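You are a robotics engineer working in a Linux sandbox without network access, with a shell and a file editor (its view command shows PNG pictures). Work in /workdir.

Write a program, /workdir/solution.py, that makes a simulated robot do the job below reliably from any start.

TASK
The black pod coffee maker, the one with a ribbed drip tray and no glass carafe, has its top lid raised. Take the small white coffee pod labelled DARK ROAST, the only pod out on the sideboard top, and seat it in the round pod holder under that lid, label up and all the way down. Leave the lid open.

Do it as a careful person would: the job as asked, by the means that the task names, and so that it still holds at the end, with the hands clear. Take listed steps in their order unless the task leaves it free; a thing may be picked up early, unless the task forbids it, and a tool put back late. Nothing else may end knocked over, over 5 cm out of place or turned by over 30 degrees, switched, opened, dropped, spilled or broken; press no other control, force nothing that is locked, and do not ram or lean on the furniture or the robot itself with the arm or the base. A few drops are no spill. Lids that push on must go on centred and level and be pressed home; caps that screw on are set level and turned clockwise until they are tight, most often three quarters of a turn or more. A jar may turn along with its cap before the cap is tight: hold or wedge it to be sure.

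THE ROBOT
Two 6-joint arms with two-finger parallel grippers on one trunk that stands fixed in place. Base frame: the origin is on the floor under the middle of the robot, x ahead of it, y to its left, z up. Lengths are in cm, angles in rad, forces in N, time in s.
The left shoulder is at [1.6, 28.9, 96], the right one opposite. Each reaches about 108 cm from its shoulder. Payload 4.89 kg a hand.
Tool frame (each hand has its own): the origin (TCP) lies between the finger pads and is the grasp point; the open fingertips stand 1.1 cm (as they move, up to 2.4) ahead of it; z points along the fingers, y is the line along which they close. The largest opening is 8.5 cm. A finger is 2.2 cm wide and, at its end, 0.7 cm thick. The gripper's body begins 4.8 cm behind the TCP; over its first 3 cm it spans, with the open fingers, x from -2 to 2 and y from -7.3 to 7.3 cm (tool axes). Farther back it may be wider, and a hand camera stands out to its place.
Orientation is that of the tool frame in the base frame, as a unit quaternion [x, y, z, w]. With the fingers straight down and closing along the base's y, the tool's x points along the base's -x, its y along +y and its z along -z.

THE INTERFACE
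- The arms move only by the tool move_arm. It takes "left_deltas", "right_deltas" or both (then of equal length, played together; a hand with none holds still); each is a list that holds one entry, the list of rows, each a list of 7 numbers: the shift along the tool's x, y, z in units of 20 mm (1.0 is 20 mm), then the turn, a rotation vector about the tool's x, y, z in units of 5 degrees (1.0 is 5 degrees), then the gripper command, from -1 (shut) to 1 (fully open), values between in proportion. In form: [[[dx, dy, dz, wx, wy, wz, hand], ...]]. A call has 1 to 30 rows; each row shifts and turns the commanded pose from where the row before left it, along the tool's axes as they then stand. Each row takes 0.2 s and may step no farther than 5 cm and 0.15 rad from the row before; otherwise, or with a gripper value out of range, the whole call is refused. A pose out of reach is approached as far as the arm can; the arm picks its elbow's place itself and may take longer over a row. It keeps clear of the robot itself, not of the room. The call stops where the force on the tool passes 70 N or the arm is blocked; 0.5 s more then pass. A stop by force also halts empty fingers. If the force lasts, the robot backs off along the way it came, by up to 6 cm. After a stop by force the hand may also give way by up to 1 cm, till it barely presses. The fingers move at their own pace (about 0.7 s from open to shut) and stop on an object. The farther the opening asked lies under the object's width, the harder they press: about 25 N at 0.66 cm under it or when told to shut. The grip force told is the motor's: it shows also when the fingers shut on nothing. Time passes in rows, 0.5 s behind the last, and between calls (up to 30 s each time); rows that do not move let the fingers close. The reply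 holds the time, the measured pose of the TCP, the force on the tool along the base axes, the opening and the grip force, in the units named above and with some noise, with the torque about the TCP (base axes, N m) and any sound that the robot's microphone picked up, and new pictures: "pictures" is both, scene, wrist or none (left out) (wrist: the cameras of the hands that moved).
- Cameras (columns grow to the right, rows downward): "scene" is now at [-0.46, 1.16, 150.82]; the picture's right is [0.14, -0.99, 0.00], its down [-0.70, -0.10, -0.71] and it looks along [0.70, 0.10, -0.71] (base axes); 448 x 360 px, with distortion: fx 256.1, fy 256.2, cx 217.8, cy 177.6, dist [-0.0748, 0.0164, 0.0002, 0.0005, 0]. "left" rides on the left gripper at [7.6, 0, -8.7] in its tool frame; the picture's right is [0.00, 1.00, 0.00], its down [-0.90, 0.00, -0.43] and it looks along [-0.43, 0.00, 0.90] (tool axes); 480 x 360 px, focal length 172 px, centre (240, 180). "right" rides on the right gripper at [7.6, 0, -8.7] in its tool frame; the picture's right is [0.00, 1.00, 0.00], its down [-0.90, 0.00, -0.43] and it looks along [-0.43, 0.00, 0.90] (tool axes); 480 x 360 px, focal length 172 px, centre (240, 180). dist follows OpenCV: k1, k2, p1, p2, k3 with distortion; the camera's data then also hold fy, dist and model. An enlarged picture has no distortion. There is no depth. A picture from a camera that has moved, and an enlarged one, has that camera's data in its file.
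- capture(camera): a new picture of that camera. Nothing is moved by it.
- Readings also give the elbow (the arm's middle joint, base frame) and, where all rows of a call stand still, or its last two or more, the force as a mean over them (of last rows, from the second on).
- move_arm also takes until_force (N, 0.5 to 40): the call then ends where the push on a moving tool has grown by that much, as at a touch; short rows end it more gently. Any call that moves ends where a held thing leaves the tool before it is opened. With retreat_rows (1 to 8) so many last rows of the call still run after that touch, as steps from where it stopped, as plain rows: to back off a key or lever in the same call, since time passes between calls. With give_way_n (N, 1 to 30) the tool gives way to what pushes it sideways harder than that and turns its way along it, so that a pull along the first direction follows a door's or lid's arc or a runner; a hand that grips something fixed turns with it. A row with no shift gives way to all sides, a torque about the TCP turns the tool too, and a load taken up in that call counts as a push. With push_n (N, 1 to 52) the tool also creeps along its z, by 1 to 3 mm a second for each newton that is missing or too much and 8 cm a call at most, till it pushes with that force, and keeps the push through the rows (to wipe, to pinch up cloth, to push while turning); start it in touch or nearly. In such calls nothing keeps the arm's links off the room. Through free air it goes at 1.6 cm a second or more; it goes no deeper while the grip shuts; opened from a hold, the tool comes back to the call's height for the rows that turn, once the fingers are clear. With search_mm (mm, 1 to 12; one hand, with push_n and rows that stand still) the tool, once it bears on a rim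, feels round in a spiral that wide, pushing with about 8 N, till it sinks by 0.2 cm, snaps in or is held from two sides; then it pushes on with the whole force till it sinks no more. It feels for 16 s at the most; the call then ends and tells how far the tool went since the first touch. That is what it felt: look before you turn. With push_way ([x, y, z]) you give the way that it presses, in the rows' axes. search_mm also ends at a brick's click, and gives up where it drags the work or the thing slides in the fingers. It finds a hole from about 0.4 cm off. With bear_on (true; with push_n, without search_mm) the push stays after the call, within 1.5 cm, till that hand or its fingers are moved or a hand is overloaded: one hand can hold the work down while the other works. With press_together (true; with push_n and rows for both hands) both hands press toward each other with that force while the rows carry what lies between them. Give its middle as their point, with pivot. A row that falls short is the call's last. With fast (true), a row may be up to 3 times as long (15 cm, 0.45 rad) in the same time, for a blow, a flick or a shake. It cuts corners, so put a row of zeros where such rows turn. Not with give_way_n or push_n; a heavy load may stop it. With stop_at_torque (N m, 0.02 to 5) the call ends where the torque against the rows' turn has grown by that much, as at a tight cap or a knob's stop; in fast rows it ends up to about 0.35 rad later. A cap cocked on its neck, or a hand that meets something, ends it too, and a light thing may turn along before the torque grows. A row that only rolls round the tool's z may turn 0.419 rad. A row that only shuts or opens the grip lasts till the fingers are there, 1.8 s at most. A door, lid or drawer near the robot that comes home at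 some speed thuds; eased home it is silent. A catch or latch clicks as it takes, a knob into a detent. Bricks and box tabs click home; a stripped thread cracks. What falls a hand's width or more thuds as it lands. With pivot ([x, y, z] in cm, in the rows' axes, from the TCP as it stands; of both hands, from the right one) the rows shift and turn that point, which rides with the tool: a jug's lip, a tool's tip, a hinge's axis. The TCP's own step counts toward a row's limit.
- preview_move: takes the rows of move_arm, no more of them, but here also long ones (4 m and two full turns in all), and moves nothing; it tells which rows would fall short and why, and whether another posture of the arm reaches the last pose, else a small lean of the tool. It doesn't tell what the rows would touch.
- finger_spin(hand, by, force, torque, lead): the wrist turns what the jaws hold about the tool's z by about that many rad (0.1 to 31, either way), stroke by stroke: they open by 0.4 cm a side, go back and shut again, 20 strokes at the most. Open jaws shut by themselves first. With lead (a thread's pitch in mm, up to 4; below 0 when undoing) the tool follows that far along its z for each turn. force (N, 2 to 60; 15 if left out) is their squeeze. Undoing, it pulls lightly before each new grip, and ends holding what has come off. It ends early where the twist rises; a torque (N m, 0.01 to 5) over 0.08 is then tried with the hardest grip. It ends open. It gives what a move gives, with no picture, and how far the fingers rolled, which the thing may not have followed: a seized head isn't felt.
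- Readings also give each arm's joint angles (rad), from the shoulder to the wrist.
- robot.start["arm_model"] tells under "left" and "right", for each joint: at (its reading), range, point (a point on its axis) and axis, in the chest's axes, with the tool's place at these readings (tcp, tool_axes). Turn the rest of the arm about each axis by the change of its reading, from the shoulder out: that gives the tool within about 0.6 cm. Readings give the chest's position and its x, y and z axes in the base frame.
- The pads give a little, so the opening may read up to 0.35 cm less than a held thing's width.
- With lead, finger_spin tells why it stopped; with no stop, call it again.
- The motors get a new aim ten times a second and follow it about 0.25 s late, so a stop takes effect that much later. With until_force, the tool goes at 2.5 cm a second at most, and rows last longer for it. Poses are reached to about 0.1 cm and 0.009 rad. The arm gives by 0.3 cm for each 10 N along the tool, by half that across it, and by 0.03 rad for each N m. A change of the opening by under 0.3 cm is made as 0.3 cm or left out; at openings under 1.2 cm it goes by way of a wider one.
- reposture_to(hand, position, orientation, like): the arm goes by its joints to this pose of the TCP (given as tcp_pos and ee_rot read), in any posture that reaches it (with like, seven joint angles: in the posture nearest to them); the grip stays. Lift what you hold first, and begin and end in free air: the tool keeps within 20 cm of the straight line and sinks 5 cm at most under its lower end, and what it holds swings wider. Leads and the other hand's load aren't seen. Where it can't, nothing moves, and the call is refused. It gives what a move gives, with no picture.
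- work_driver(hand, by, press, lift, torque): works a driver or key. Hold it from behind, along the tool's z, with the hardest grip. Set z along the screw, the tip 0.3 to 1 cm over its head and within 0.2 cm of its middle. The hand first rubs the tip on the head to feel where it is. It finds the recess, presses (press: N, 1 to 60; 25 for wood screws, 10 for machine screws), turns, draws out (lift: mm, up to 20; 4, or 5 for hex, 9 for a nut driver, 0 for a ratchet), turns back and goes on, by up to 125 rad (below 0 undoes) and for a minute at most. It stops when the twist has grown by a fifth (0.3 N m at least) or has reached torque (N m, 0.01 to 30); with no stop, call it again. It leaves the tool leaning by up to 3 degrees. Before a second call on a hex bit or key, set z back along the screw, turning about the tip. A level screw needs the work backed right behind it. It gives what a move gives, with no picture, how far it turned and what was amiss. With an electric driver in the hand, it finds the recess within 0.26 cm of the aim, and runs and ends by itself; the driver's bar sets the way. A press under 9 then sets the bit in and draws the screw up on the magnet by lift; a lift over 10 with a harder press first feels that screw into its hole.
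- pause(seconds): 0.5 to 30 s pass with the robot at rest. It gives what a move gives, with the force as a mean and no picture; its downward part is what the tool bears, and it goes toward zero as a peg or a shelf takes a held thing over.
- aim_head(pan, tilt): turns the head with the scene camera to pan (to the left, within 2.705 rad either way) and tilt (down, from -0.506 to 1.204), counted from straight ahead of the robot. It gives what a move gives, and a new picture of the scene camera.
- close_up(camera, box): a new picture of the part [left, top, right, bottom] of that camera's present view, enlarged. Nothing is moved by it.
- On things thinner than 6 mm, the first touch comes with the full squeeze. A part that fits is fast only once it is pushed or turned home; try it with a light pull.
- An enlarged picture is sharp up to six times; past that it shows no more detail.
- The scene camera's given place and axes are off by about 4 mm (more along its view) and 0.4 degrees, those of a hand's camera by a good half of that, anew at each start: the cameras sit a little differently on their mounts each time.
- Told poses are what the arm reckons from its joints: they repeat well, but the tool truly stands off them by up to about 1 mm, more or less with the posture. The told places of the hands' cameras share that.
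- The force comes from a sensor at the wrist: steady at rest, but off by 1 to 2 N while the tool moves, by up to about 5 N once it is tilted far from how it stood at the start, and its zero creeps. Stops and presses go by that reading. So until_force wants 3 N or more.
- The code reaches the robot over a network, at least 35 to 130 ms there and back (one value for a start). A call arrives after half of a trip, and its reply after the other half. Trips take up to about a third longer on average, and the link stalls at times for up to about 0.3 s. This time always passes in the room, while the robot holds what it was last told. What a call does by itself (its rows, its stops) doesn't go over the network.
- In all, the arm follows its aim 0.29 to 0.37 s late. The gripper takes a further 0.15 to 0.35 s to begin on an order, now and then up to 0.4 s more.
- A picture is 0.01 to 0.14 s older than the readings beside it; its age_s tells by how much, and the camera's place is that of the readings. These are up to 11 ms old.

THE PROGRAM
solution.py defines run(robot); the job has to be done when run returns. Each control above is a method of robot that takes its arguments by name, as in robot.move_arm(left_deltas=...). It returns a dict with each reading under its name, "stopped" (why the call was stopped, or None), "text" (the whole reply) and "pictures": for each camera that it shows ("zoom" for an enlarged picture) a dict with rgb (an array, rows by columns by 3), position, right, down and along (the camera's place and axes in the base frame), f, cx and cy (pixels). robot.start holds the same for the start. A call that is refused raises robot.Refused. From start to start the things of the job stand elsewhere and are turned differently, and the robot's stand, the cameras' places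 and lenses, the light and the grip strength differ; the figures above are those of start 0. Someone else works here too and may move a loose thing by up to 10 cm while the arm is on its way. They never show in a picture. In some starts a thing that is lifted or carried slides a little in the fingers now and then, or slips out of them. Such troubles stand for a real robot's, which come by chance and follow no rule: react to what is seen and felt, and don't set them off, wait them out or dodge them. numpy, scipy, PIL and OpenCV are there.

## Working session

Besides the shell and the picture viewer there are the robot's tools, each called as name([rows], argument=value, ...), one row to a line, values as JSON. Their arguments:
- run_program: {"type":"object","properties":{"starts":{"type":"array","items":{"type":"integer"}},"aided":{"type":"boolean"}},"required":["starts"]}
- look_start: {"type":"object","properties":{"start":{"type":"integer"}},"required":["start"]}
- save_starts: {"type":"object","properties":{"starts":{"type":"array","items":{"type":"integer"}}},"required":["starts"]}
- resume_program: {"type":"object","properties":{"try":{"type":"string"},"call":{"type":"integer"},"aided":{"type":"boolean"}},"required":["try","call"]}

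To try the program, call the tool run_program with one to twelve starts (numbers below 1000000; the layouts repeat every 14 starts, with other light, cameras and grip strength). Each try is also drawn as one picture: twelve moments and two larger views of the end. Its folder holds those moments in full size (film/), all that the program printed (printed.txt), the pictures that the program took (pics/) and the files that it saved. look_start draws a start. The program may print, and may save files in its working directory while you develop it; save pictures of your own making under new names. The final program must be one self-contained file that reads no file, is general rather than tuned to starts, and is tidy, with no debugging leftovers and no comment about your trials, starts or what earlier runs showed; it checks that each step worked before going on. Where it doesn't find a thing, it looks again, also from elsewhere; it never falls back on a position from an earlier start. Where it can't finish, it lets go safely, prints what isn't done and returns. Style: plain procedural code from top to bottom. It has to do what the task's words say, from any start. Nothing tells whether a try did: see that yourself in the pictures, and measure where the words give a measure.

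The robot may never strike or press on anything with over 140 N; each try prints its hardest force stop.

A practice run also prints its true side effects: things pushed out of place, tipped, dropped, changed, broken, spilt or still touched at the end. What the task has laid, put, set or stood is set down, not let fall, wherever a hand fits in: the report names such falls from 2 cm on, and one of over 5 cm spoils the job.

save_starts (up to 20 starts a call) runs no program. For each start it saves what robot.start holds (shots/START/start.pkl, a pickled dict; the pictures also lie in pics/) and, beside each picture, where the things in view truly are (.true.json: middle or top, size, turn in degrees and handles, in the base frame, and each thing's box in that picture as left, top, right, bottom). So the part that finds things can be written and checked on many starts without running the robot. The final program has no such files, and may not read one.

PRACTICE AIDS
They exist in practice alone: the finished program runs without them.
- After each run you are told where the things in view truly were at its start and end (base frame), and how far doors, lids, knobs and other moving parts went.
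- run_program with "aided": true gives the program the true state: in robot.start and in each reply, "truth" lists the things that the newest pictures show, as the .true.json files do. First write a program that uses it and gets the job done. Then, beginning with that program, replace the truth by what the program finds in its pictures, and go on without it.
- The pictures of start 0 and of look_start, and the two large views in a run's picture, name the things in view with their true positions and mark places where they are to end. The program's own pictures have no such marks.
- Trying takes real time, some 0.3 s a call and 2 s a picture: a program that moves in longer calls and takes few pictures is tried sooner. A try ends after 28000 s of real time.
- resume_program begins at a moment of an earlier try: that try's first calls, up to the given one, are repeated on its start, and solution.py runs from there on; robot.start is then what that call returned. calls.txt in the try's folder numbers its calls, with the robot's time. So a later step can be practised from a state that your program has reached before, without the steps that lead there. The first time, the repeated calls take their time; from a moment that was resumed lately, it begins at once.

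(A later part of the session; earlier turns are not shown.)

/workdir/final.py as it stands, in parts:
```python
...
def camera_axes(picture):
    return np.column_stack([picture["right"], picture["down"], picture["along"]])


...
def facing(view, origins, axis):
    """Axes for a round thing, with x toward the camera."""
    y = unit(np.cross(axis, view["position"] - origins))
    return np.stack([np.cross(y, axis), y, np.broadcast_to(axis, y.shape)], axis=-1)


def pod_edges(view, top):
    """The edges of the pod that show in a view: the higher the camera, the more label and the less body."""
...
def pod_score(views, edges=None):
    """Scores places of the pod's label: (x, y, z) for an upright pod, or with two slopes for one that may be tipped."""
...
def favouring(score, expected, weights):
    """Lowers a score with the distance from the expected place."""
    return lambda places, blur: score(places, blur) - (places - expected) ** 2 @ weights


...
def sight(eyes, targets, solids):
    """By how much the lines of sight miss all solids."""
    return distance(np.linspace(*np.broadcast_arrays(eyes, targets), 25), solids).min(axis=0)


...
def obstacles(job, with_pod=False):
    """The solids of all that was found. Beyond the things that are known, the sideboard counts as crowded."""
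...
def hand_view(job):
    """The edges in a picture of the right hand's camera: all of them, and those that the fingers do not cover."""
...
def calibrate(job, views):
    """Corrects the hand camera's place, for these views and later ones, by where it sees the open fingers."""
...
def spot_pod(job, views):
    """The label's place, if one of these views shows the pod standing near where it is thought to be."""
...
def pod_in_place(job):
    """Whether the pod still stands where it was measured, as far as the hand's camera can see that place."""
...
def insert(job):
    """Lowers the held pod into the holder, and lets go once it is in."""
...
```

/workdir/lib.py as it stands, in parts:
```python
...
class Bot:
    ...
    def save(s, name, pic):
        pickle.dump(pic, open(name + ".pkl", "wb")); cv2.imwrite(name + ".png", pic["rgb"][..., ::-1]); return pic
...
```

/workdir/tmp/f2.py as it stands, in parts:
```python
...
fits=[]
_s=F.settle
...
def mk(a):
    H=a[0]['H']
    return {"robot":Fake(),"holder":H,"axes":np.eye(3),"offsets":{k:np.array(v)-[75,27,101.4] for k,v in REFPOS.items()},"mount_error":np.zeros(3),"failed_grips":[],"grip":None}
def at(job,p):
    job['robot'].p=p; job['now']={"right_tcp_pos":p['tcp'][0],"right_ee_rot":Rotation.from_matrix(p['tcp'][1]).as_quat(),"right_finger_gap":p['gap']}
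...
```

run_program(starts=[100,101,102,103,104,105,106,107,108,109,110,111])

```text
start 100: the program ran to its end; ended at 96 s after 56 calls; force stops 0; side effects: none; picture: runs/027_start100/film.png
truly, at the start (base frame, cm): coffee pod middle [64.9, -22.7, 72.2], turned -169.0 degrees; cup size dial middle [61.6, 39.0, 91.0], turned to 0.0 degrees (shut 0.0, open 100.0); microwave start button middle [59.7, 59.4, 120.8], slid to -0.0 (shut 0.0, open 0.2); pod coffee maker lid middle [86.5, 27.0, 112.9], turned to 100.0 degrees (shut 0.0, open 100.0); microwave time dial middle [58.8, 61.6, 131.4], turned to 0.0 degrees (shut 0.0, open 330.0); frother lid middle [67.0, 12.5, 86.6], turned -90.0 degrees; coffee jar lid middle [65.5, -3.5, 86.6], turned -90.0 degrees; microwave stop button middle [59.7, 63.8, 120.8], slid to -0.0 (shut 0.0, open 0.2); glass baking dish middle [79.0, -48.0, 103.0], turned -90.0 degrees; toaster oven door middle [66.7, -44.6, 86.9], turned to -0.0 degrees (shut 0.0, open 88.0); brew button middle [62.6, 39.0, 83.0], slid to -0.0 (shut 0.0, open 0.2); spice jar cap middle [64.0, -15.0, 79.3], turned -90.0 degrees; pod coffee maker middle [76.5, 31.5, 85.7], turned -90.0 degrees
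truly, at the end (base frame, cm): coffee pod middle [70.1, 27.1, 99.4], turned -125.0 degrees; microwave start button middle [59.7, 59.4, 120.8], slid to -0.0 (shut 0.0, open 0.2); microwave time dial middle [58.8, 61.6, 131.4], turned to 0.0 degrees (shut 0.0, open 330.0); microwave stop button middle [59.7, 63.8, 120.8], slid to -0.0 (shut 0.0, open 0.2); cup size dial middle [61.6, 39.0, 91.0], turned to 0.0 degrees (shut 0.0, open 100.0)
truly, parts that move: cup size dial turns from 0 (shut) to 100 (open) degrees: 0 at the start, 0 to 0 on the way, 0 at the end; microwave start button slides from 0 (shut) to 2 (open) mm: -0 at the start, -0 to -0 on the way, -0 at the end; pod coffee maker lid turns from 0 (shut) to 100 (open) degrees: 100 at the start, 100 to 100 on the way, 100 at the end; microwave time dial turns from 0 (shut) to 330 (open) degrees: 0 at the start, 0 to 0 on the way, 0 at the end; microwave stop button slides from 0 (shut) to 2 (open) mm: -0 at the start, -0 to -0 on the way, -0 at the end; toaster oven door turns from 0 (shut) to 88 (open) degrees: -0 at the start, -0 to -0 on the way, -0 at the end; brew button slides from 0 (shut) to 2 (open) mm: -0 at the start, -0 to -0 on the way, -0 at the end; filter basket slides from 0 (shut) to 115 (open) mm: 0 at the start, 0 to 0 on the way, 0 at the end
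The pod is seated in the holder, label up.

start 101: the program ran to its end; ended at 69 s after 40 calls; force stops 0; side effects: none; picture: runs/027_start101/film.png
truly, at the start (base frame, cm): coffee pod middle [66.8, -25.3, 72.2], turned 101.0 degrees; glass baking dish middle [84.0, -48.0, 103.0], turned -90.0 degrees; toaster oven door middle [71.7, -44.6, 86.9], turned to -0.0 degrees (shut 0.0, open 88.0); coffee jar lid middle [70.5, -3.5, 86.6], turned -90.0 degrees; spice jar cap middle [69.0, -15.0, 79.3], turned -90.0 degrees
truly, at the end (base frame, cm): coffee pod middle [75.1, 26.8, 99.4], turned 145.0 degrees; microwave start button middle [64.7, 59.4, 120.8], slid to -0.0 (shut 0.0, open 0.2); microwave time dial middle [63.8, 61.6, 131.4], turned to 0.0 degrees (shut 0.0, open 330.0); microwave stop button middle [64.7, 63.8, 120.8], slid to -0.0 (shut 0.0, open 0.2)
truly, parts that move: toaster oven door turns from 0 (shut) to 88 (open) degrees: -0 at the start, -0 to -0 on the way, -0 at the end; microwave start button slides from 0 (shut) to 2 (open) mm: -0 at the start, -0 to -0 on the way, -0 at the end; microwave time dial turns from 0 (shut) to 330 (open) degrees: 0 at the start, 0 to 0 on the way, 0 at the end; microwave stop button slides from 0 (shut) to 2 (open) mm: -0 at the start, -0 to -0 on the way, -0 at the end; pod coffee maker lid turns from 0 (shut) to 100 (open) degrees: 100 at the start, 100 to 100 on the way, 100 at the end; cup size dial turns from 0 (shut) to 100 (open) degrees: 0 at the start, 0 to 0 on the way, 0 at the end; brew button slides from 0 (shut) to 2 (open) mm: -0 at the start, -0 to -0 on the way, -0 at the end; filter basket slides from 0 (shut) to 115 (open) mm: 0 at the start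, 0 to 0 on the way, 0 at the end
The pod is seated in the holder, label up.

start 102: the program ran to its end; ended at 69 s after 41 calls; force stops 0; side effects: none; picture: runs/027_start102/film.png
truly, at the start (base frame, cm): coffee pod middle [62.3, -41.3, 72.2], turned -177.0 degrees; frother lid middle [67.0, 12.5, 86.6], turned -90.0 degrees; glass baking dish middle [79.0, -48.0, 103.0], turned -90.0 degrees; coffee jar lid middle [65.5, -3.5, 86.6], turned -90.0 degrees; cup size dial middle [61.6, 39.0, 91.0], turned to 0.0 degrees (shut 0.0, open 100.0); pod coffee maker lid middle [86.5, 27.0, 112.9], turned to 100.0 degrees (shut 0.0, open 100.0); toaster oven door middle [66.7, -44.6, 86.9], turned to -0.0 degrees (shut 0.0, open 88.0)
truly, at the end (base frame, cm): coffee pod middle [70.2, 27.3, 99.4], turned -125.0 degrees; microwave start button middle [59.7, 59.4, 120.8], slid to -0.0 (shut 0.0, open 0.2); cup size dial middle [61.6, 39.0, 91.0], turned to 0.0 degrees (shut 0.0, open 100.0)
truly, parts that move: cup size dial turns from 0 (shut) to 100 (open) degrees: 0 at the start, 0 to 0 on the way, 0 at the end; pod coffee maker lid turns from 0 (shut) to 100 (open) degrees: 100 at the start, 100 to 100 on the way, 100 at the end; toaster oven door turns from 0 (shut) to 88 (open) degrees: -0 at the start, -0 to -0 on the way, -0 at the end; microwave start button slides from 0 (shut) to 2 (open) mm: -0 at the start, -0 to -0 on the way, -0 at the end; brew button slides from 0 (shut) to 2 (open) mm: -0 at the start, -0 to -0 on the way, -0 at the end; filter basket slides from 0 (shut) to 115 (open) mm: 0 at the start, 0 to 0 on the way, 0 at the end; brew switch turns from 0 (shut) to 50 (open) degrees: -0 at the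 start, -0 to -0 on the way, -0 at the end; toaster oven temperature dial turns from 0 (shut) to 270 (open) degrees: 0 at the start, 0 to 0 on the way, 0 at the end
The pod is seated in the holder, label up.

start 103: the program ran to its end; ended at 71 s after 40 calls; force stops 0; side effects: none; picture: runs/027_start103/film.png
truly, at the start (base frame, cm): coffee pod middle [67.9, -34.9, 72.2], turned 9.0 degrees; cup size dial middle [66.6, 34.0, 91.0], turned to 0.0 degrees (shut 0.0, open 100.0); frother lid middle [72.0, 7.5, 86.6], turned -90.0 degrees; coffee jar lid middle [70.5, -8.5, 86.6], turned -90.0 degrees
truly, at the end (base frame, cm): coffee pod middle [75.0, 22.1, 99.4], turned 51.0 degrees; microwave start button middle [64.7, 54.4, 120.8], slid to -0.0 (shut 0.0, open 0.2); microwave stop button middle [64.7, 58.8, 120.8], slid to -0.0 (shut 0.0, open 0.2); microwave time dial middle [63.8, 56.6, 131.4], turned to 0.0 degrees (shut 0.0, open 330.0)
truly, parts that move: cup size dial turns from 0 (shut) to 100 (open) degrees: 0 at the start, 0 to 0 on the way, 0 at the end; microwave start button slides from 0 (shut) to 2 (open) mm: -0 at the start, -0 to -0 on the way, -0 at the end; microwave stop button slides from 0 (shut) to 2 (open) mm: -0 at the start, -0 to -0 on the way, -0 at the end; microwave time dial turns from 0 (shut) to 330 (open) degrees: 0 at the start, 0 to 0 on the way, 0 at the end; pod coffee maker lid turns from 0 (shut) to 100 (open) degrees: 100 at the start, 100 to 100 on the way, 100 at the end; brew button slides from 0 (shut) to 2 (open) mm: -0 at the start, -0 to -0 on the way, -0 at the end; filter basket slides from 0 (shut) to 115 (open) mm: 0 at the start, 0 to 0 on the way, 0 at the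 end; brew switch turns from 0 (shut) to 50 (open) degrees: -0 at the start, -0 to -0 on the way, -0 at the end
The pod is seated in the holder, label up.

start 104: the program ran to its end; ended at 102 s after 56 calls; force stops 0; side effects: none; picture: runs/027_start104/film.png
truly, at the start (base frame, cm): coffee pod middle [70.9, -21.6, 72.2], turned -171.0 degrees; cup size dial middle [66.6, 39.0, 91.0], turned to 0.0 degrees (shut 0.0, open 100.0); microwave start button middle [64.7, 59.4, 120.8], slid to -0.0 (shut 0.0, open 0.2); frother lid middle [72.0, 12.5, 86.6], turned -90.0 degrees; pod coffee maker lid middle [91.5, 27.0, 112.9], turned to 100.0 degrees (shut 0.0, open 100.0); brew button middle [67.6, 39.0, 83.0], slid to -0.0 (shut 0.0, open 0.2); microwave stop button middle [64.7, 63.8, 120.8], slid to -0.0 (shut 0.0, open 0.2); coffee jar lid middle [70.5, -3.5, 86.6], turned -90.0 degrees
truly, at the end (base frame, cm): coffee pod middle [75.2, 27.0, 99.4], turned -126.0 degrees; microwave start button middle [64.7, 59.4, 120.8], slid to -0.0 (shut 0.0, open 0.2); microwave time dial middle [63.8, 61.6, 131.4], turned to 0.0 degrees (shut 0.0, open 330.0); microwave stop button middle [64.7, 63.8, 120.8], slid to -0.0 (shut 0.0, open 0.2)
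truly, parts that move: cup size dial turns from 0 (shut) to 100 (open) degrees: 0 at the start, 0 to 0 on the way, 0 at the end; microwave start button slides from 0 (shut) to 2 (open) mm: -0 at the start, -0 to -0 on the way, -0 at the end; pod coffee maker lid turns from 0 (shut) to 100 (open) degrees: 100 at the start, 100 to 100 on the way, 100 at the end; brew button slides from 0 (shut) to 2 (open) mm: -0 at the start, -0 to -0 on the way, -0 at the end; microwave stop button slides from 0 (shut) to 2 (open) mm: -0 at the start, -0 to -0 on the way, -0 at the end; microwave time dial turns from 0 (shut) to 330 (open) degrees: 0 at the start, 0 to 0 on the way, 0 at the end; filter basket slides from 0 (shut) to 115 (open) mm: 0 at the start, 0 to 0 on the way, 0 at the end; brew switch turns from 0 (shut) to 50 (open) degrees: -0 at the start, -0 to -0 on the way, -0 at the end
The pod is seated in the holder, label up.

start 105: the program ran to its end; ended at 188 s after 98 calls; force stops 0; side effects: none; picture: runs/027_start105/film.png
truly, at the start (base frame, cm): coffee pod middle [70.5, -28.4, 72.2], turned 165.0 degrees; cup size dial middle [66.6, 34.0, 91.0], turned to 0.0 degrees (shut 0.0, open 100.0); frother lid middle [72.0, 7.5, 86.6], turned -90.0 degrees; microwave start button middle [64.7, 54.4, 120.8], slid to -0.0 (shut 0.0, open 0.2)
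truly, at the end (base frame, cm): coffee pod middle [75.1, 21.9, 99.4], turned -146.0 degrees; microwave start button middle [64.7, 54.4, 120.8], slid to -0.0 (shut 0.0, open 0.2); microwave stop button middle [64.7, 58.8, 120.8], slid to -0.0 (shut 0.0, open 0.2); microwave time dial middle [63.8, 56.6, 131.4], turned to 0.0 degrees (shut 0.0, open 330.0)
truly, parts that move: cup size dial turns from 0 (shut) to 100 (open) degrees: 0 at the start, 0 to 0 on the way, 0 at the end; microwave start button slides from 0 (shut) to 2 (open) mm: -0 at the start, -0 to -0 on the way, -0 at the end; microwave stop button slides from 0 (shut) to 2 (open) mm: -0 at the start, -0 to -0 on the way, -0 at the end; microwave time dial turns from 0 (shut) to 330 (open) degrees: 0 at the start, 0 to 0 on the way, 0 at the end; pod coffee maker lid turns from 0 (shut) to 100 (open) degrees: 100 at the start, 100 to 100 on the way, 100 at the end; brew button slides from 0 (shut) to 2 (open) mm: -0 at the start, -0 to -0 on the way, -0 at the end; filter basket slides from 0 (shut) to 115 (open) mm: 0 at the start, 0 to 0 on the way, 0 at the end; brew switch turns from 0 (shut) to 50 (open) degrees: -0 at the start, -0 to -0 on the way, -0 at the end
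Trying again: the pod is no longer where it was seen.
The pod is seated in the holder, label up.

start 106: the program ran to its end; ended at 69 s after 40 calls; force stops 0; side effects: none; picture: runs/027_start106/film.png
truly, at the start (base frame, cm): coffee pod middle [67.1, -22.4, 72.2], turned 30.0 degrees
truly, at the end (base frame, cm): coffee pod middle [75.0, 32.0, 99.4], turned 73.0 degrees; microwave start button middle [64.7, 64.5, 120.8], slid to -0.0 (shut 0.0, open 0.2); microwave time dial middle [63.8, 66.7, 131.4], turned to 0.0 degrees (shut 0.0, open 330.0); microwave stop button middle [64.7, 68.9, 120.8], slid to -0.0 (shut 0.0, open 0.2)
truly, parts that move: microwave start button slides from 0 (shut) to 2 (open) mm: -0 at the start, -0 to -0 on the way, -0 at the end; microwave time dial turns from 0 (shut) to 330 (open) degrees: 0 at the start, 0 to 0 on the way, 0 at the end; microwave stop button slides from 0 (shut) to 2 (open) mm: -0 at the start, -0 to -0 on the way, -0 at the end; pod coffee maker lid turns from 0 (shut) to 100 (open) degrees: 100 at the start, 100 to 100 on the way, 100 at the end; cup size dial turns from 0 (shut) to 100 (open) degrees: 0 at the start, 0 to 0 on the way, 0 at the end; brew button slides from 0 (shut) to 2 (open) mm: -0 at the start, -0 to -0 on the way, -0 at the end; filter basket slides from 0 (shut) to 115 (open) mm: 0 at the start, 0 to 0 on the way, 0 at the end; brew switch turns from 0 (shut) to 50 (open) degrees: -0 at the start, -0 to -0 on the way, -0 at the end
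The pod is seated in the holder, label up.

start 107: the program ran to its end; ended at 105 s after 57 calls; force stops 0; side effects: none; picture: runs/027_start107/film.png
truly, at the start (base frame, cm): coffee pod middle [71.7, -23.4, 72.2], turned 132.0 degrees; microwave start button middle [64.7, 59.4, 120.8], slid to -0.0 (shut 0.0, open 0.2); cup size dial middle [66.6, 39.0, 91.0], turned to 0.0 degrees (shut 0.0, open 100.0); microwave stop button middle [64.7, 63.8, 120.8], slid to -0.0 (shut 0.0, open 0.2); microwave time dial middle [63.8, 61.6, 131.4], turned to 0.0 degrees (shut 0.0, open 330.0); pod coffee maker lid middle [91.5, 27.0, 112.9], turned to 100.0 degrees (shut 0.0, open 100.0); brew button middle [67.6, 39.0, 83.0], slid to -0.0 (shut 0.0, open 0.2); pod coffee maker middle [81.5, 31.5, 85.7], turned -90.0 degrees; frother lid middle [72.0, 12.5, 86.6], turned -90.0 degrees; pod coffee maker water tank middle [88.0, 39.0, 87.0], turned 0.0 degrees
truly, at the end (base frame, cm): coffee pod middle [75.0, 27.2, 99.4], turned 175.0 degrees; microwave start button middle [64.7, 59.4, 120.8], slid to -0.0 (shut 0.0, open 0.2); microwave time dial middle [63.8, 61.6, 131.4], turned to 0.0 degrees (shut 0.0, open 330.0); microwave stop button middle [64.7, 63.8, 120.8], slid to -0.0 (shut 0.0, open 0.2)
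truly, parts that move: microwave start button slides from 0 (shut) to 2 (open) mm: -0 at the start, -0 to -0 on the way, -0 at the end; cup size dial turns from 0 (shut) to 100 (open) degrees: 0 at the start, 0 to 0 on the way, 0 at the end; microwave stop button slides from 0 (shut) to 2 (open) mm: -0 at the start, -0 to -0 on the way, -0 at the end; microwave time dial turns from 0 (shut) to 330 (open) degrees: 0 at the start, 0 to 0 on the way, 0 at the end; pod coffee maker lid turns from 0 (shut) to 100 (open) degrees: 100 at the start, 100 to 100 on the way, 100 at the end; brew button slides from 0 (shut) to 2 (open) mm: -0 at the start, -0 to -0 on the way, -0 at the end; filter basket slides from 0 (shut) to 115 (open) mm: 0 at the start, 0 to 0 on the way, 0 at the end; brew switch turns from 0 (shut) to 50 (open) degrees: -0 at the start, -0 to -0 on the way, -0 at the end
The pod is seated in the holder, label up.

start 108: the program ran to its end; ended at 209 s after 121 calls; force stops 0; side effects: none; picture: runs/027_start108/film.png
truly, at the start (base frame, cm): coffee pod middle [62.0, -29.5, 72.2], turned 99.0 degrees; frother lid middle [67.0, 12.5, 86.6], turned -90.0 degrees; cup size dial middle [61.6, 39.0, 91.0], turned to 0.0 degrees (shut 0.0, open 100.0); coffee jar lid middle [65.5, -3.5, 86.6], turned -90.0 degrees; pod coffee maker lid middle [86.5, 27.0, 112.9], turned to 100.0 degrees (shut 0.0, open 100.0)
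truly, at the end (base frame, cm): coffee pod middle [70.1, 27.1, 99.4], turned 127.0 degrees; microwave start button middle [59.7, 59.4, 120.8], slid to -0.0 (shut 0.0, open 0.2); cup size dial middle [61.6, 39.0, 91.0], turned to 0.0 degrees (shut 0.0, open 100.0)
truly, parts that move: cup size dial turns from 0 (shut) to 100 (open) degrees: 0 at the start, 0 to 0 on the way, 0 at the end; pod coffee maker lid turns from 0 (shut) to 100 (open) degrees: 100 at the start, 100 to 100 on the way, 100 at the end; microwave start button slides from 0 (shut) to 2 (open) mm: -0 at the start, -0 to -0 on the way, -0 at the end; brew button slides from 0 (shut) to 2 (open) mm: -0 at the start, -0 to -0 on the way, -0 at the end; filter basket slides from 0 (shut) to 115 (open) mm: 0 at the start, 0 to 0 on the way, 0 at the end; brew switch turns from 0 (shut) to 50 (open) degrees: -0 at the start, -0 to -0 on the way, -0 at the end; toaster oven door turns from 0 (shut) to 88 (open) degrees: -0 at the start, -0 to -0 on the way, -0 at the end; froth button slides from 0 (shut) to 2 (open) mm: -0 at the start, -0 to -0 on the way, -0 at the end
Trying again: the pod is not between the fingers.
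Trying again: the pod is not between the fingers.
Trying again: the pod is no longer where it was seen.
The pod is seated in the holder, label up.

start 109: the program ran to its end; ended at 106 s after 58 calls; force stops 0; side effects: none; picture: runs/027_start109/film.png
truly, at the start (base frame, cm): coffee pod middle [72.9, -22.0, 72.2], turned -171.0 degrees; coffee jar lid middle [70.5, -3.5, 86.6], turned -90.0 degrees; spice jar cap middle [69.0, -15.0, 79.3], turned -90.0 degrees
truly, at the end (base frame, cm): coffee pod middle [75.2, 27.0, 99.4], turned -126.0 degrees; microwave start button middle [64.7, 59.4, 120.8], slid to -0.0 (shut 0.0, open 0.2); microwave time dial middle [63.8, 61.6, 131.4], turned to 0.0 degrees (shut 0.0, open 330.0); microwave stop button middle [64.7, 63.8, 120.8], slid to -0.0 (shut 0.0, open 0.2)
truly, parts that move: microwave start button slides from 0 (shut) to 2 (open) mm: -0 at the start, -0 to -0 on the way, -0 at the end; microwave time dial turns from 0 (shut) to 330 (open) degrees: 0 at the start, 0 to 0 on the way, 0 at the end; microwave stop button slides from 0 (shut) to 2 (open) mm: -0 at the start, -0 to -0 on the way, -0 at the end; pod coffee maker lid turns from 0 (shut) to 100 (open) degrees: 100 at the start, 100 to 100 on the way, 100 at the end; cup size dial turns from 0 (shut) to 100 (open) degrees: 0 at the start, 0 to 0 on the way, 0 at the end; brew button slides from 0 (shut) to 2 (open) mm: -0 at the start, -0 to -0 on the way, -0 at the end; filter basket slides from 0 (shut) to 115 (open) mm: 0 at the start, 0 to 0 on the way, 0 at the end; brew switch turns from 0 (shut) to 50 (open) degrees: -0 at the start, -0 to -0 on the way, -0 at the end
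The pod is seated in the holder, label up.

start 110: the program ran to its end; ended at 68 s after 40 calls; force stops 0; side effects: none; picture: runs/027_start110/film.png
truly, at the start (base frame, cm): coffee pod middle [68.1, -35.0, 72.2], turned -44.0 degrees
truly, at the end (base frame, cm): coffee pod middle [75.1, 22.0, 99.4], turned 0.0 degrees; microwave start button middle [64.7, 54.4, 120.8], slid to -0.0 (shut 0.0, open 0.2); microwave stop button middle [64.7, 58.8, 120.8], slid to -0.0 (shut 0.0, open 0.2); microwave time dial middle [63.8, 56.6, 131.4], turned to 0.0 degrees (shut 0.0, open 330.0)
truly, parts that move: microwave start button slides from 0 (shut) to 2 (open) mm: -0 at the start, -0 to -0 on the way, -0 at the end; microwave stop button slides from 0 (shut) to 2 (open) mm: -0 at the start, -0 to -0 on the way, -0 at the end; microwave time dial turns from 0 (shut) to 330 (open) degrees: 0 at the start, 0 to 0 on the way, 0 at the end; pod coffee maker lid turns from 0 (shut) to 100 (open) degrees: 100 at the start, 100 to 100 on the way, 100 at the end; cup size dial turns from 0 (shut) to 100 (open) degrees: 0 at the start, 0 to 0 on the way, 0 at the end; brew button slides from 0 (shut) to 2 (open) mm: -0 at the start, -0 to -0 on the way, -0 at the end; filter basket slides from 0 (shut) to 115 (open) mm: 0 at the start, 0 to 0 on the way, 0 at the end; brew switch turns from 0 (shut) to 50 (open) degrees: -0 at the start, -0 to -0 on the way, -0 at the end
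The pod is seated in the holder, label up.

start 111: the program ran to its end; ended at 66 s after 41 calls; force stops 0; side effects: none; picture: runs/027_start111/film.png
truly, at the start (base frame, cm): coffee pod middle [73.0, -43.1, 72.2], turned 34.0 degrees
truly, at the end (base frame, cm): coffee pod middle [80.3, 22.3, 99.4], turned 80.0 degrees; microwave start button middle [69.7, 54.4, 120.8], slid to -0.0 (shut 0.0, open 0.2); microwave stop button middle [69.7, 58.8, 120.8], slid to -0.0 (shut 0.0, open 0.2); microwave time dial middle [68.8, 56.6, 131.4], turned to 0.0 degrees (shut 0.0, open 330.0)
truly, parts that move: microwave start button slides from 0 (shut) to 2 (open) mm: -0 at the start, -0 to -0 on the way, -0 at the end; microwave stop button slides from 0 (shut) to 2 (open) mm: -0 at the start, -0 to -0 on the way, -0 at the end; microwave time dial turns from 0 (shut) to 330 (open) degrees: 0 at the start, 0 to 0 on the way, 0 at the end; pod coffee maker lid turns from 0 (shut) to 100 (open) degrees: 100 at the start, 100 to 100 on the way, 100 at the end; cup size dial turns from 0 (shut) to 100 (open) degrees: 0 at the start, 0 to 0 on the way, 0 at the end; brew button slides from 0 (shut) to 2 (open) mm: -0 at the start, -0 to -0 on the way, -0 at the end; filter basket slides from 0 (shut) to 115 (open) mm: 0 at the start, 0 to 0 on the way, 0 at the end; toaster oven door turns from 0 (shut) to 88 (open) degrees: -0 at the start, -0 to -0 on the way, -0 at the end
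The pod is seated in the holder, label up.
```

View /workdir/runs/027_start108/film.png

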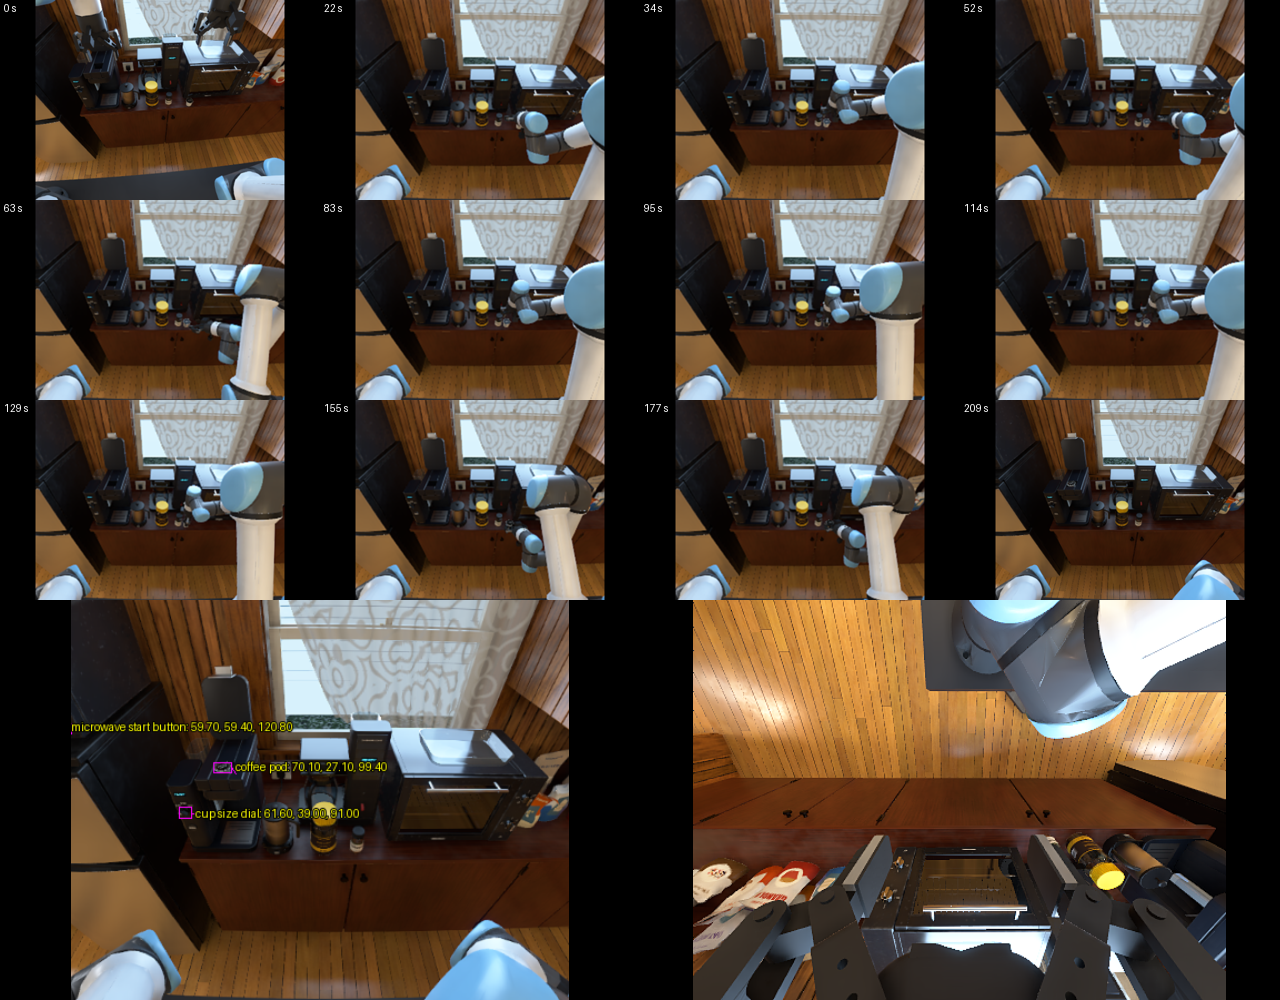

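```bash
cd /workdir/runs/027_start108 && cut -c1-150 calls.txt | awk '{print}' | sed -n 1,125p | cut -c1-70 | paste - - | column -t -s$'\t' | head -70; ls pics | grep png | tr '\n' ' '
```

```text
000_left.png 000_right.png 000_scene.png 003_scene.png 004_zoom.png 005_zoom.png 006_zoom.png 009_right.png 011_right.png 014_right.png 016_right.png 019_right.png 021_right.png 023_right.png 027_right.png 030_right.png 032_right.png 037_right.png 040_right.png 042_right.png 048_right.png 050_right.png 052_right.png 057_right.png 060_right.png 062_right.png 068_right.png 070_right.png 073_right.png 085_right.png 089_right.png 091_right.png 093_right.png 105_right.png 108_right.png 111_right.png 115_right.png 117_right.png 120_right.png 123_right.png 125_right.png 128_right.png 135_right.png 144_right.png 146_right.png bash: column: command not found
```

```bash
cd /workdir && python3 - <<'E'
from PIL import Image, ImageDraw
d='runs/027_start108/pics/'
ns=['014','016','019','021','023','027','030','032','037','040','042','048','050','052','057','060','062','068','070','073','085','089','091','093']
W,H=320,240
im=Image.new('RGB',(W*5,H*5))
for i,n in enumerate(ns):
    p=Image.open(d+n+'_right.png').convert('RGB').resize((W,H)); ImageDraw.Draw(p).text((4,4),n,fill='yellow')
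    im.paste(p,(i%5*W,i//5*H))
im.save('tmp/s108.png')
E
cut -c1-110 runs/027_start108/calls.txt | sed -n 14,50p
```

```text
14 23.8 s capture
15 27.1 s move_arm
16 27.1 s capture
17 29.3 s move_arm
18 29.4 s capture
19 31.3 s move_arm
20 31.4 s capture
21 33.6 s move_arm
22 37.8 s move_arm
23 37.8 s capture
24 40.1 s move_arm
25 40.1 s capture
26 42.3 s move_arm
27 42.4 s capture
28 45.8 s move_arm
29 48.2 s move_arm
30 49.7 s move_arm
31 49.8 s capture
32 51.8 s move_arm
33 51.8 s capture
34 55.2 s move_arm
35 55.3 s capture
36 57.7 s move_arm
37 61.9 s move_arm
38 63.0 s move_arm
39 63.1 s capture
40 65.2 s move_arm
41 65.3 s capture
42 67.5 s move_arm
43 67.6 s capture
44 71.0 s move_arm
45 73.5 s move_arm
46 75.0 s move_arm
47 75.1 s capture
48 77.1 s move_arm
49 77.2 s capture
50 80.5 s move_arm
```

View /workdir/tmp/s108.png

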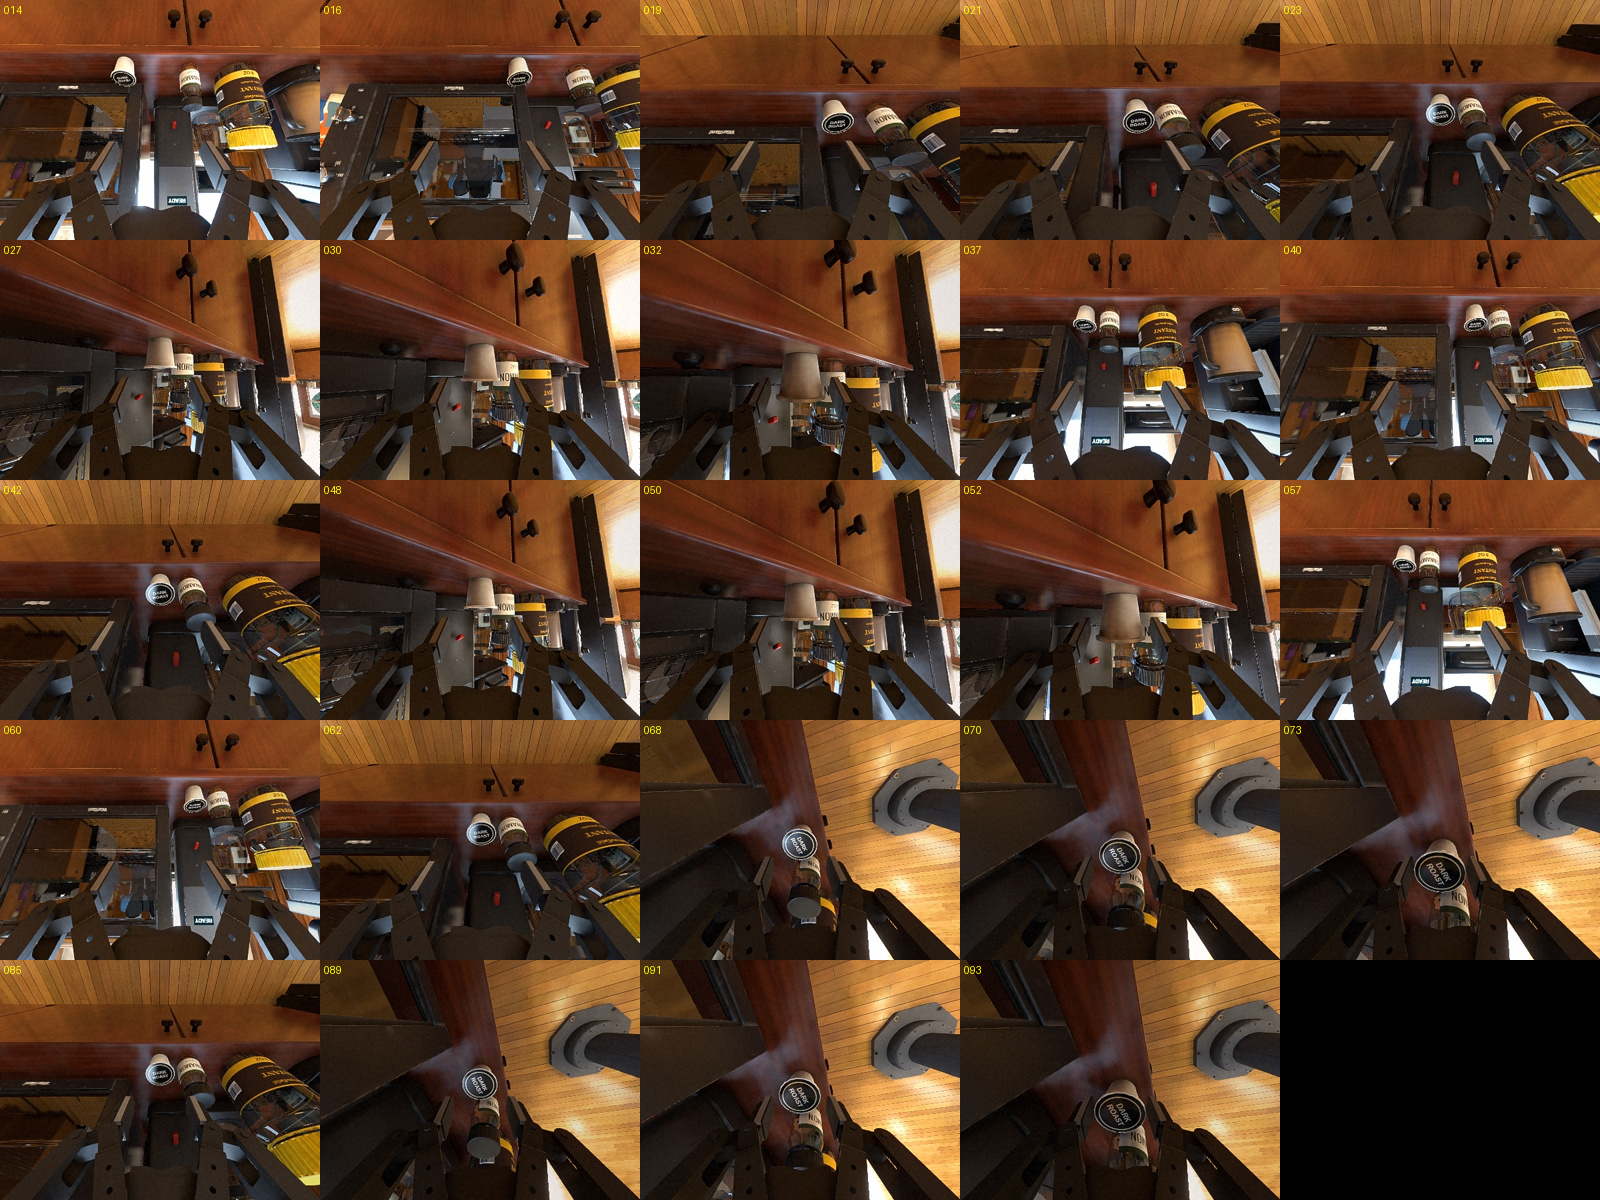

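```bash
cd /workdir && cat tmp/f2.py | head -40; cat runs/027_start108/pics/032_right.json; python3 - <<'E'
from PIL import Image, ImageDraw
d='runs/027_start108/pics/'
ns=['032','052','105','108','111','115','117','120','123','125','128','135']
W,H=400,300
im=Image.new('RGB',(W*4,H*3))
for i,n in enumerate(ns):
    p=Image.open(d+n+'_right.png').convert('RGB').crop((120,70,360,250)).resize((W,H),Image.LANCZOS); ImageDraw.Draw(p).text((4,4),n,fill='yellow')
    im.paste(p,(i%4*W,i//4*H))
im.save('tmp/s108b.png')
E
```

```text
import sys,time; sys.path.insert(0,'/workdir')
from ds import cached
import final as F, numpy as np, collections
from scipy.spatial.transform import Rotation
np.set_printoptions(precision=2,suppress=True,linewidth=250,sign=' ',floatmode='fixed')
REFPOS={"toaster oven":[71,-26,70],"drip coffee maker":[80.5,-23,70],"pod":[70,-25,74.4],"spice jar":[69,-15,70],"coffee jar":[70.5,-3.5,70],"edge":[64.5,-15,70]}
D=cached(); R=collections.defaultdict(list)
fits=[]
_s=F.settle
def settle(*a,**k):
    r=_s(*a,**k); fits.append(r); return r
F.settle=settle
class Fake:
    def capture(s,**k): return {"pictures":{"right":s.p}}
def mk(a):
    H=a[0]['H']
    return {"robot":Fake(),"holder":H,"axes":np.eye(3),"offsets":{k:np.array(v)-[75,27,101.4] for k,v in REFPOS.items()},"mount_error":np.zeros(3),"failed_grips":[],"grip":None}
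def at(job,p):
    job['robot'].p=p; job['now']={"right_tcp_pos":p['tcp'][0],"right_ee_rot":Rotation.from_matrix(p['tcp'][1]).as_quat(),"right_finger_gap":p['gap']}
if __name__=='__main__':
  rng=np.random.default_rng(1)
  for a in D:
    job=mk(a)
    for p in a[6:]:
        top=np.array(p['pod']['centre'])+[0,0,2.2]; at(job,p)
        if p['tag'] in('near6','near3','near0'):
            ax=p['tcp'][1]; o=(top-p['tcp'][0])@ax
            if np.hypot(o[0],o[1])>2: continue
            job['pod']=top+[*rng.normal(0,.1,2),0]; fits.clear(); ok=F.pod_in_place(job)
            if not fits: R[p['tag'],'hidden'].append([0]); continue
            t,q=fits[-1]; R[p['tag'],ok,F.sight(p['position'],top,F.obstacles(job))>2].append([*np.abs((t-job['pod'])@F.facing(p,job['pod'],F.UP))[:2],q])
            if not ok: print(p['name'],t-top,q)
            for _ in range(6):
                an=rng.uniform(0,6.3); job['pod']=top+rng.uniform(2,10)*np.array([np.cos(an),np.sin(an),0]); fits.clear(); ok=F.pod_in_place(job)
                if fits: R['absent',ok,F.sight(p['position'],job['pod'],F.obstacles(job))>2].append([fits[-1][1]])
  for k,v in sorted(R.items(),key=str):
    v=np.array(v); print(f'{str(k):22s}',len(v),'mean',v.mean(0),'min',v.min(0),'max',v.max(0))
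{"position": [54.07, -28.79, 72.4], "right": [-0.661, 0.7504, 0.0003], "down": [0.0965, 0.0847, 0.9917], "along": [0.7442, 0.6555, -0.1285], "f": 171.5, "cx": 240.0, "cy": 180.0, "age_s": 0.023}
```

View /workdir/tmp/s108b.png

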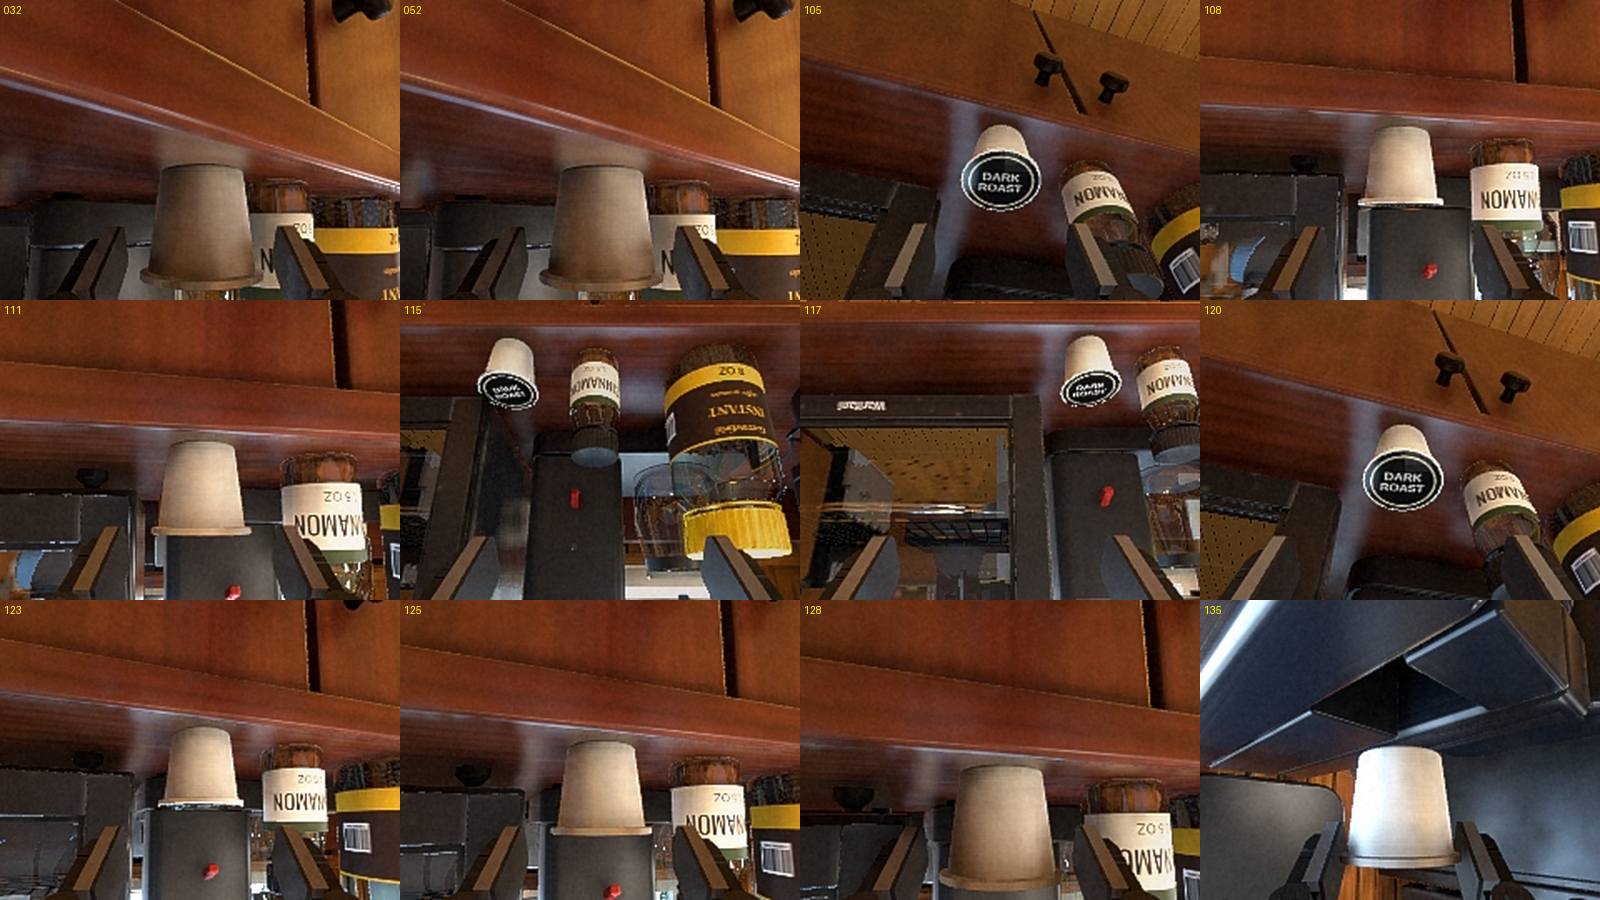

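```bash
cd /workdir && cat > tmp/r1.py <<'E'
import sys,json; sys.path.insert(0,'/workdir'); sys.path.insert(0,'/workdir/tmp')
import numpy as np, final as F
from PIL import Image
from f2 import mk, at, fits
from scipy.spatial.transform import Rotation
M=np.column_stack([[0,1,0],[-.9013,0,-.4332],[-.4332,0,.9013]])
def load(d,n,gap):
    p=json.load(open(f'{d}/pics/{n}_right.json')); p={k:np.array(v) if isinstance(v,list) else v for k,v in p.items()}
    p['rgb']=np.array(Image.open(f'{d}/pics/{n}_right.png').convert('RGB'))
    ax=Rotation.from_matrix(F.camera_axes(p)@M.T).as_matrix(); p['tcp']=(p['position']-ax@F.CAMERA,ax); p['gap']=gap
    return p
if __name__=='__main__':
  d='runs/027_start108'
  job=mk([{'H':np.array([70,27,101.4])}])
  at(job,load(d,'009',8.5)); v=[F.hand_view(job)]; at(job,load(d,'011',8.5)); v.append(F.hand_view(job)); F.calibrate(job,v); print('mount',job['mount_error'])
  for look,gap,near,g2 in (('023',8.5,['027','030','032'],6.4),('042',8.5,['048','050','052'],6.4),('105',5.8,['108','111'],6.4),('120',8.5,['123','125','128'],6.4)):
    job['pod']=np.array([63,-21,74.4]); at(job,load(d,look,gap)); top=F.spot_pod(job,[F.hand_view(job)]); print(look,top); job['pod']=top
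    for n in near:
        p=load(d,n,g2); at(job,p); fits.clear(); ok=F.pod_in_place(job); t,q=fits[-1]
        print('  ',n,ok,(t-top)@F.facing(p,top,F.UP),round(float(q),2),'cam z',p['position'][2])
E
cd tmp && ln -sfn ../runs runs 2>/dev/null; cd .. && python3 tmp/r1.py
```

```text
mount [-0.09  0.03 -0.53]
023 [ 63.41 -20.53  74.40]
   027 True [-0.57  0.00  0.00] 0.78 cam z 75.74
   030 True [-0.52 -0.02  0.00] 0.57 cam z 74.06
   032 False [-0.61 -1.04  0.00] 0.21 cam z 72.4
042 [ 63.45 -20.53  74.40]
   048 True [-0.50 -0.03  0.00] 0.78 cam z 75.72
   050 True [-0.53 -0.03  0.00] 0.55 cam z 73.98
   052 False [-0.49 -1.10  0.00] 0.23 cam z 72.43
105 [ 62.44 -22.49  74.40]
   108 True [-0.33 -0.00  0.00] 0.82 cam z 75.59
   111 False [-1.45 -0.25  0.00] 0.66 cam z 74.04
120 [ 62.44 -22.50  74.40]
   123 True [-0.48  0.01  0.00] 0.79 cam z 75.63
   125 True [-0.50  0.01  0.00] 0.8 cam z 74.07
   128 True [-0.30  0.03  0.00] 0.44 cam z 72.46
```

```bash
cd /workdir && cat > tmp/r2.py <<'E'
import sys,collections; sys.path.insert(0,'/workdir'); sys.path.insert(0,'/workdir/tmp')
import numpy as np, final as F
from f2 import mk, at, D, _s
from r1 import load
def trial(job,view,var):
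    axes, edges = F.facing(view, job["pod"], F.UP), F.pod_edges(view, job["pod"])
    vis = F.sight(view["position"], job["pod"] + 0.4 * F.UP + edges[:, :3] @ axes.T, F.obstacles(job)) > 0.2
    if vis.mean()<.4: return None
    e=edges[vis]; s=F.pod_score([view],e); u=F.pod_score([view],e*[1,1,1,1,1,1,0])
    sc={'signed':s,'sfav':s,'unsigned':u,'max':lambda p,b:np.maximum(s(p,b),u(p,b)),'mean':lambda p,b:(s(p,b)+u(p,b))/2}[var]
    if var!='signed': sc=F.favouring(sc,job['pod'],[.12,.12,0])
    t,q=_s(sc,job['pod'],[.3,.3,0]); return [*np.abs((t-job['pod'])@axes)[:2],q]
V=['signed','sfav','unsigned','max']
R=collections.defaultdict(list); rng=np.random.default_rng(1)
d='runs/027_start108'; job=mk([{'H':np.array([70,27,101.4])}]); job['mount_error']=np.array([-.09,.03,-.53])
for n,top in (('030',[63.41,-20.53]),('032',[63.41,-20.53]),('052',[63.45,-20.53]),('111',[62.44,-22.49]),('128',[62.44,-22.5])):
    at(job,load(d,n,6.4)); job['pod']=np.array([*top,74.4]); v=F.hand_view(job); print(n,*[np.array(trial(job,v,k)) for k in V])
for a in D:
    job=mk(a)
    for p in a[6:]:
        top=np.array(p['pod']['centre'])+[0,0,2.2]; at(job,p)
        if p['tag'] not in('near6','near3','near0'): continue
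        o=(top-p['tcp'][0])@p['tcp'][1]
        if np.hypot(o[0],o[1])>2: continue
        v=F.hand_view(job)
        for j in range(5):
            an=rng.uniform(0,6.3); job['pod']=top+([*rng.normal(0,.12,2),0] if j==0 else rng.uniform(2,10)*np.array([np.cos(an),np.sin(an),0]))
            for k in V:
                r=trial(job,v,k)
                if r: R[k,j==0].append(r)
for k in V:
    a,b=np.array(R[k,True]),np.array(R[k,False]); ok=(b[:,0]<1.2)&(b[:,1]<.4)
    print(k,len(a),'present max',a.max(0)[:2],'lowest',np.sort(a[:,2])[:5],'| absent',len(b),np.sort(b[ok,2])[::-1][:8])
E
time python3 tmp/r2.py
```

```text
030 [ 0.51  0.02  0.57] [ 0.45  0.02  0.55] [ 0.17  0.02  0.44] [ 0.45  0.02  0.55]
032 [ 0.60  1.03  0.21] [ 0.48  0.37  0.19] [ 0.31  0.02  0.38] [ 0.31  0.02  0.38]
052 [ 0.50  1.10  0.23] [ 0.43  0.44  0.20] [ 0.29  0.04  0.39] [ 0.29  0.04  0.39]
111 [ 1.44  0.25  0.66] [ 0.38  0.00  0.68] [ 0.27  0.01  0.53] [ 0.38  0.00  0.68]
128 [ 0.30  0.03  0.44] [ 0.29  0.03  0.43] [ 0.24  0.00  0.44] [ 0.23  0.00  0.44]
signed 72 present max [ 0.71  0.55] lowest [ 0.51  0.51  0.58  0.58  0.59] | absent 258 [ 0.38  0.25  0.25  0.24  0.21  0.20  0.19  0.19]
sfav 72 present max [ 0.57  0.39] lowest [ 0.49  0.55  0.56  0.58  0.58] | absent 258 [ 0.64  0.52  0.35  0.29  0.25  0.23  0.20  0.19]
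unsigned 72 present max [ 0.43  0.39] lowest [ 0.42  0.42  0.42  0.45  0.46] | absent 258 [ 0.41  0.32  0.26  0.20  0.17  0.17  0.16  0.16]
max 72 present max [ 0.57  0.39] lowest [ 0.49  0.55  0.56  0.58  0.58] | absent 258 [ 0.64  0.52  0.35  0.29  0.26  0.25  0.23  0.20]
real	0m24.638s
user	0m24.592s
sys	0m0.136s
```

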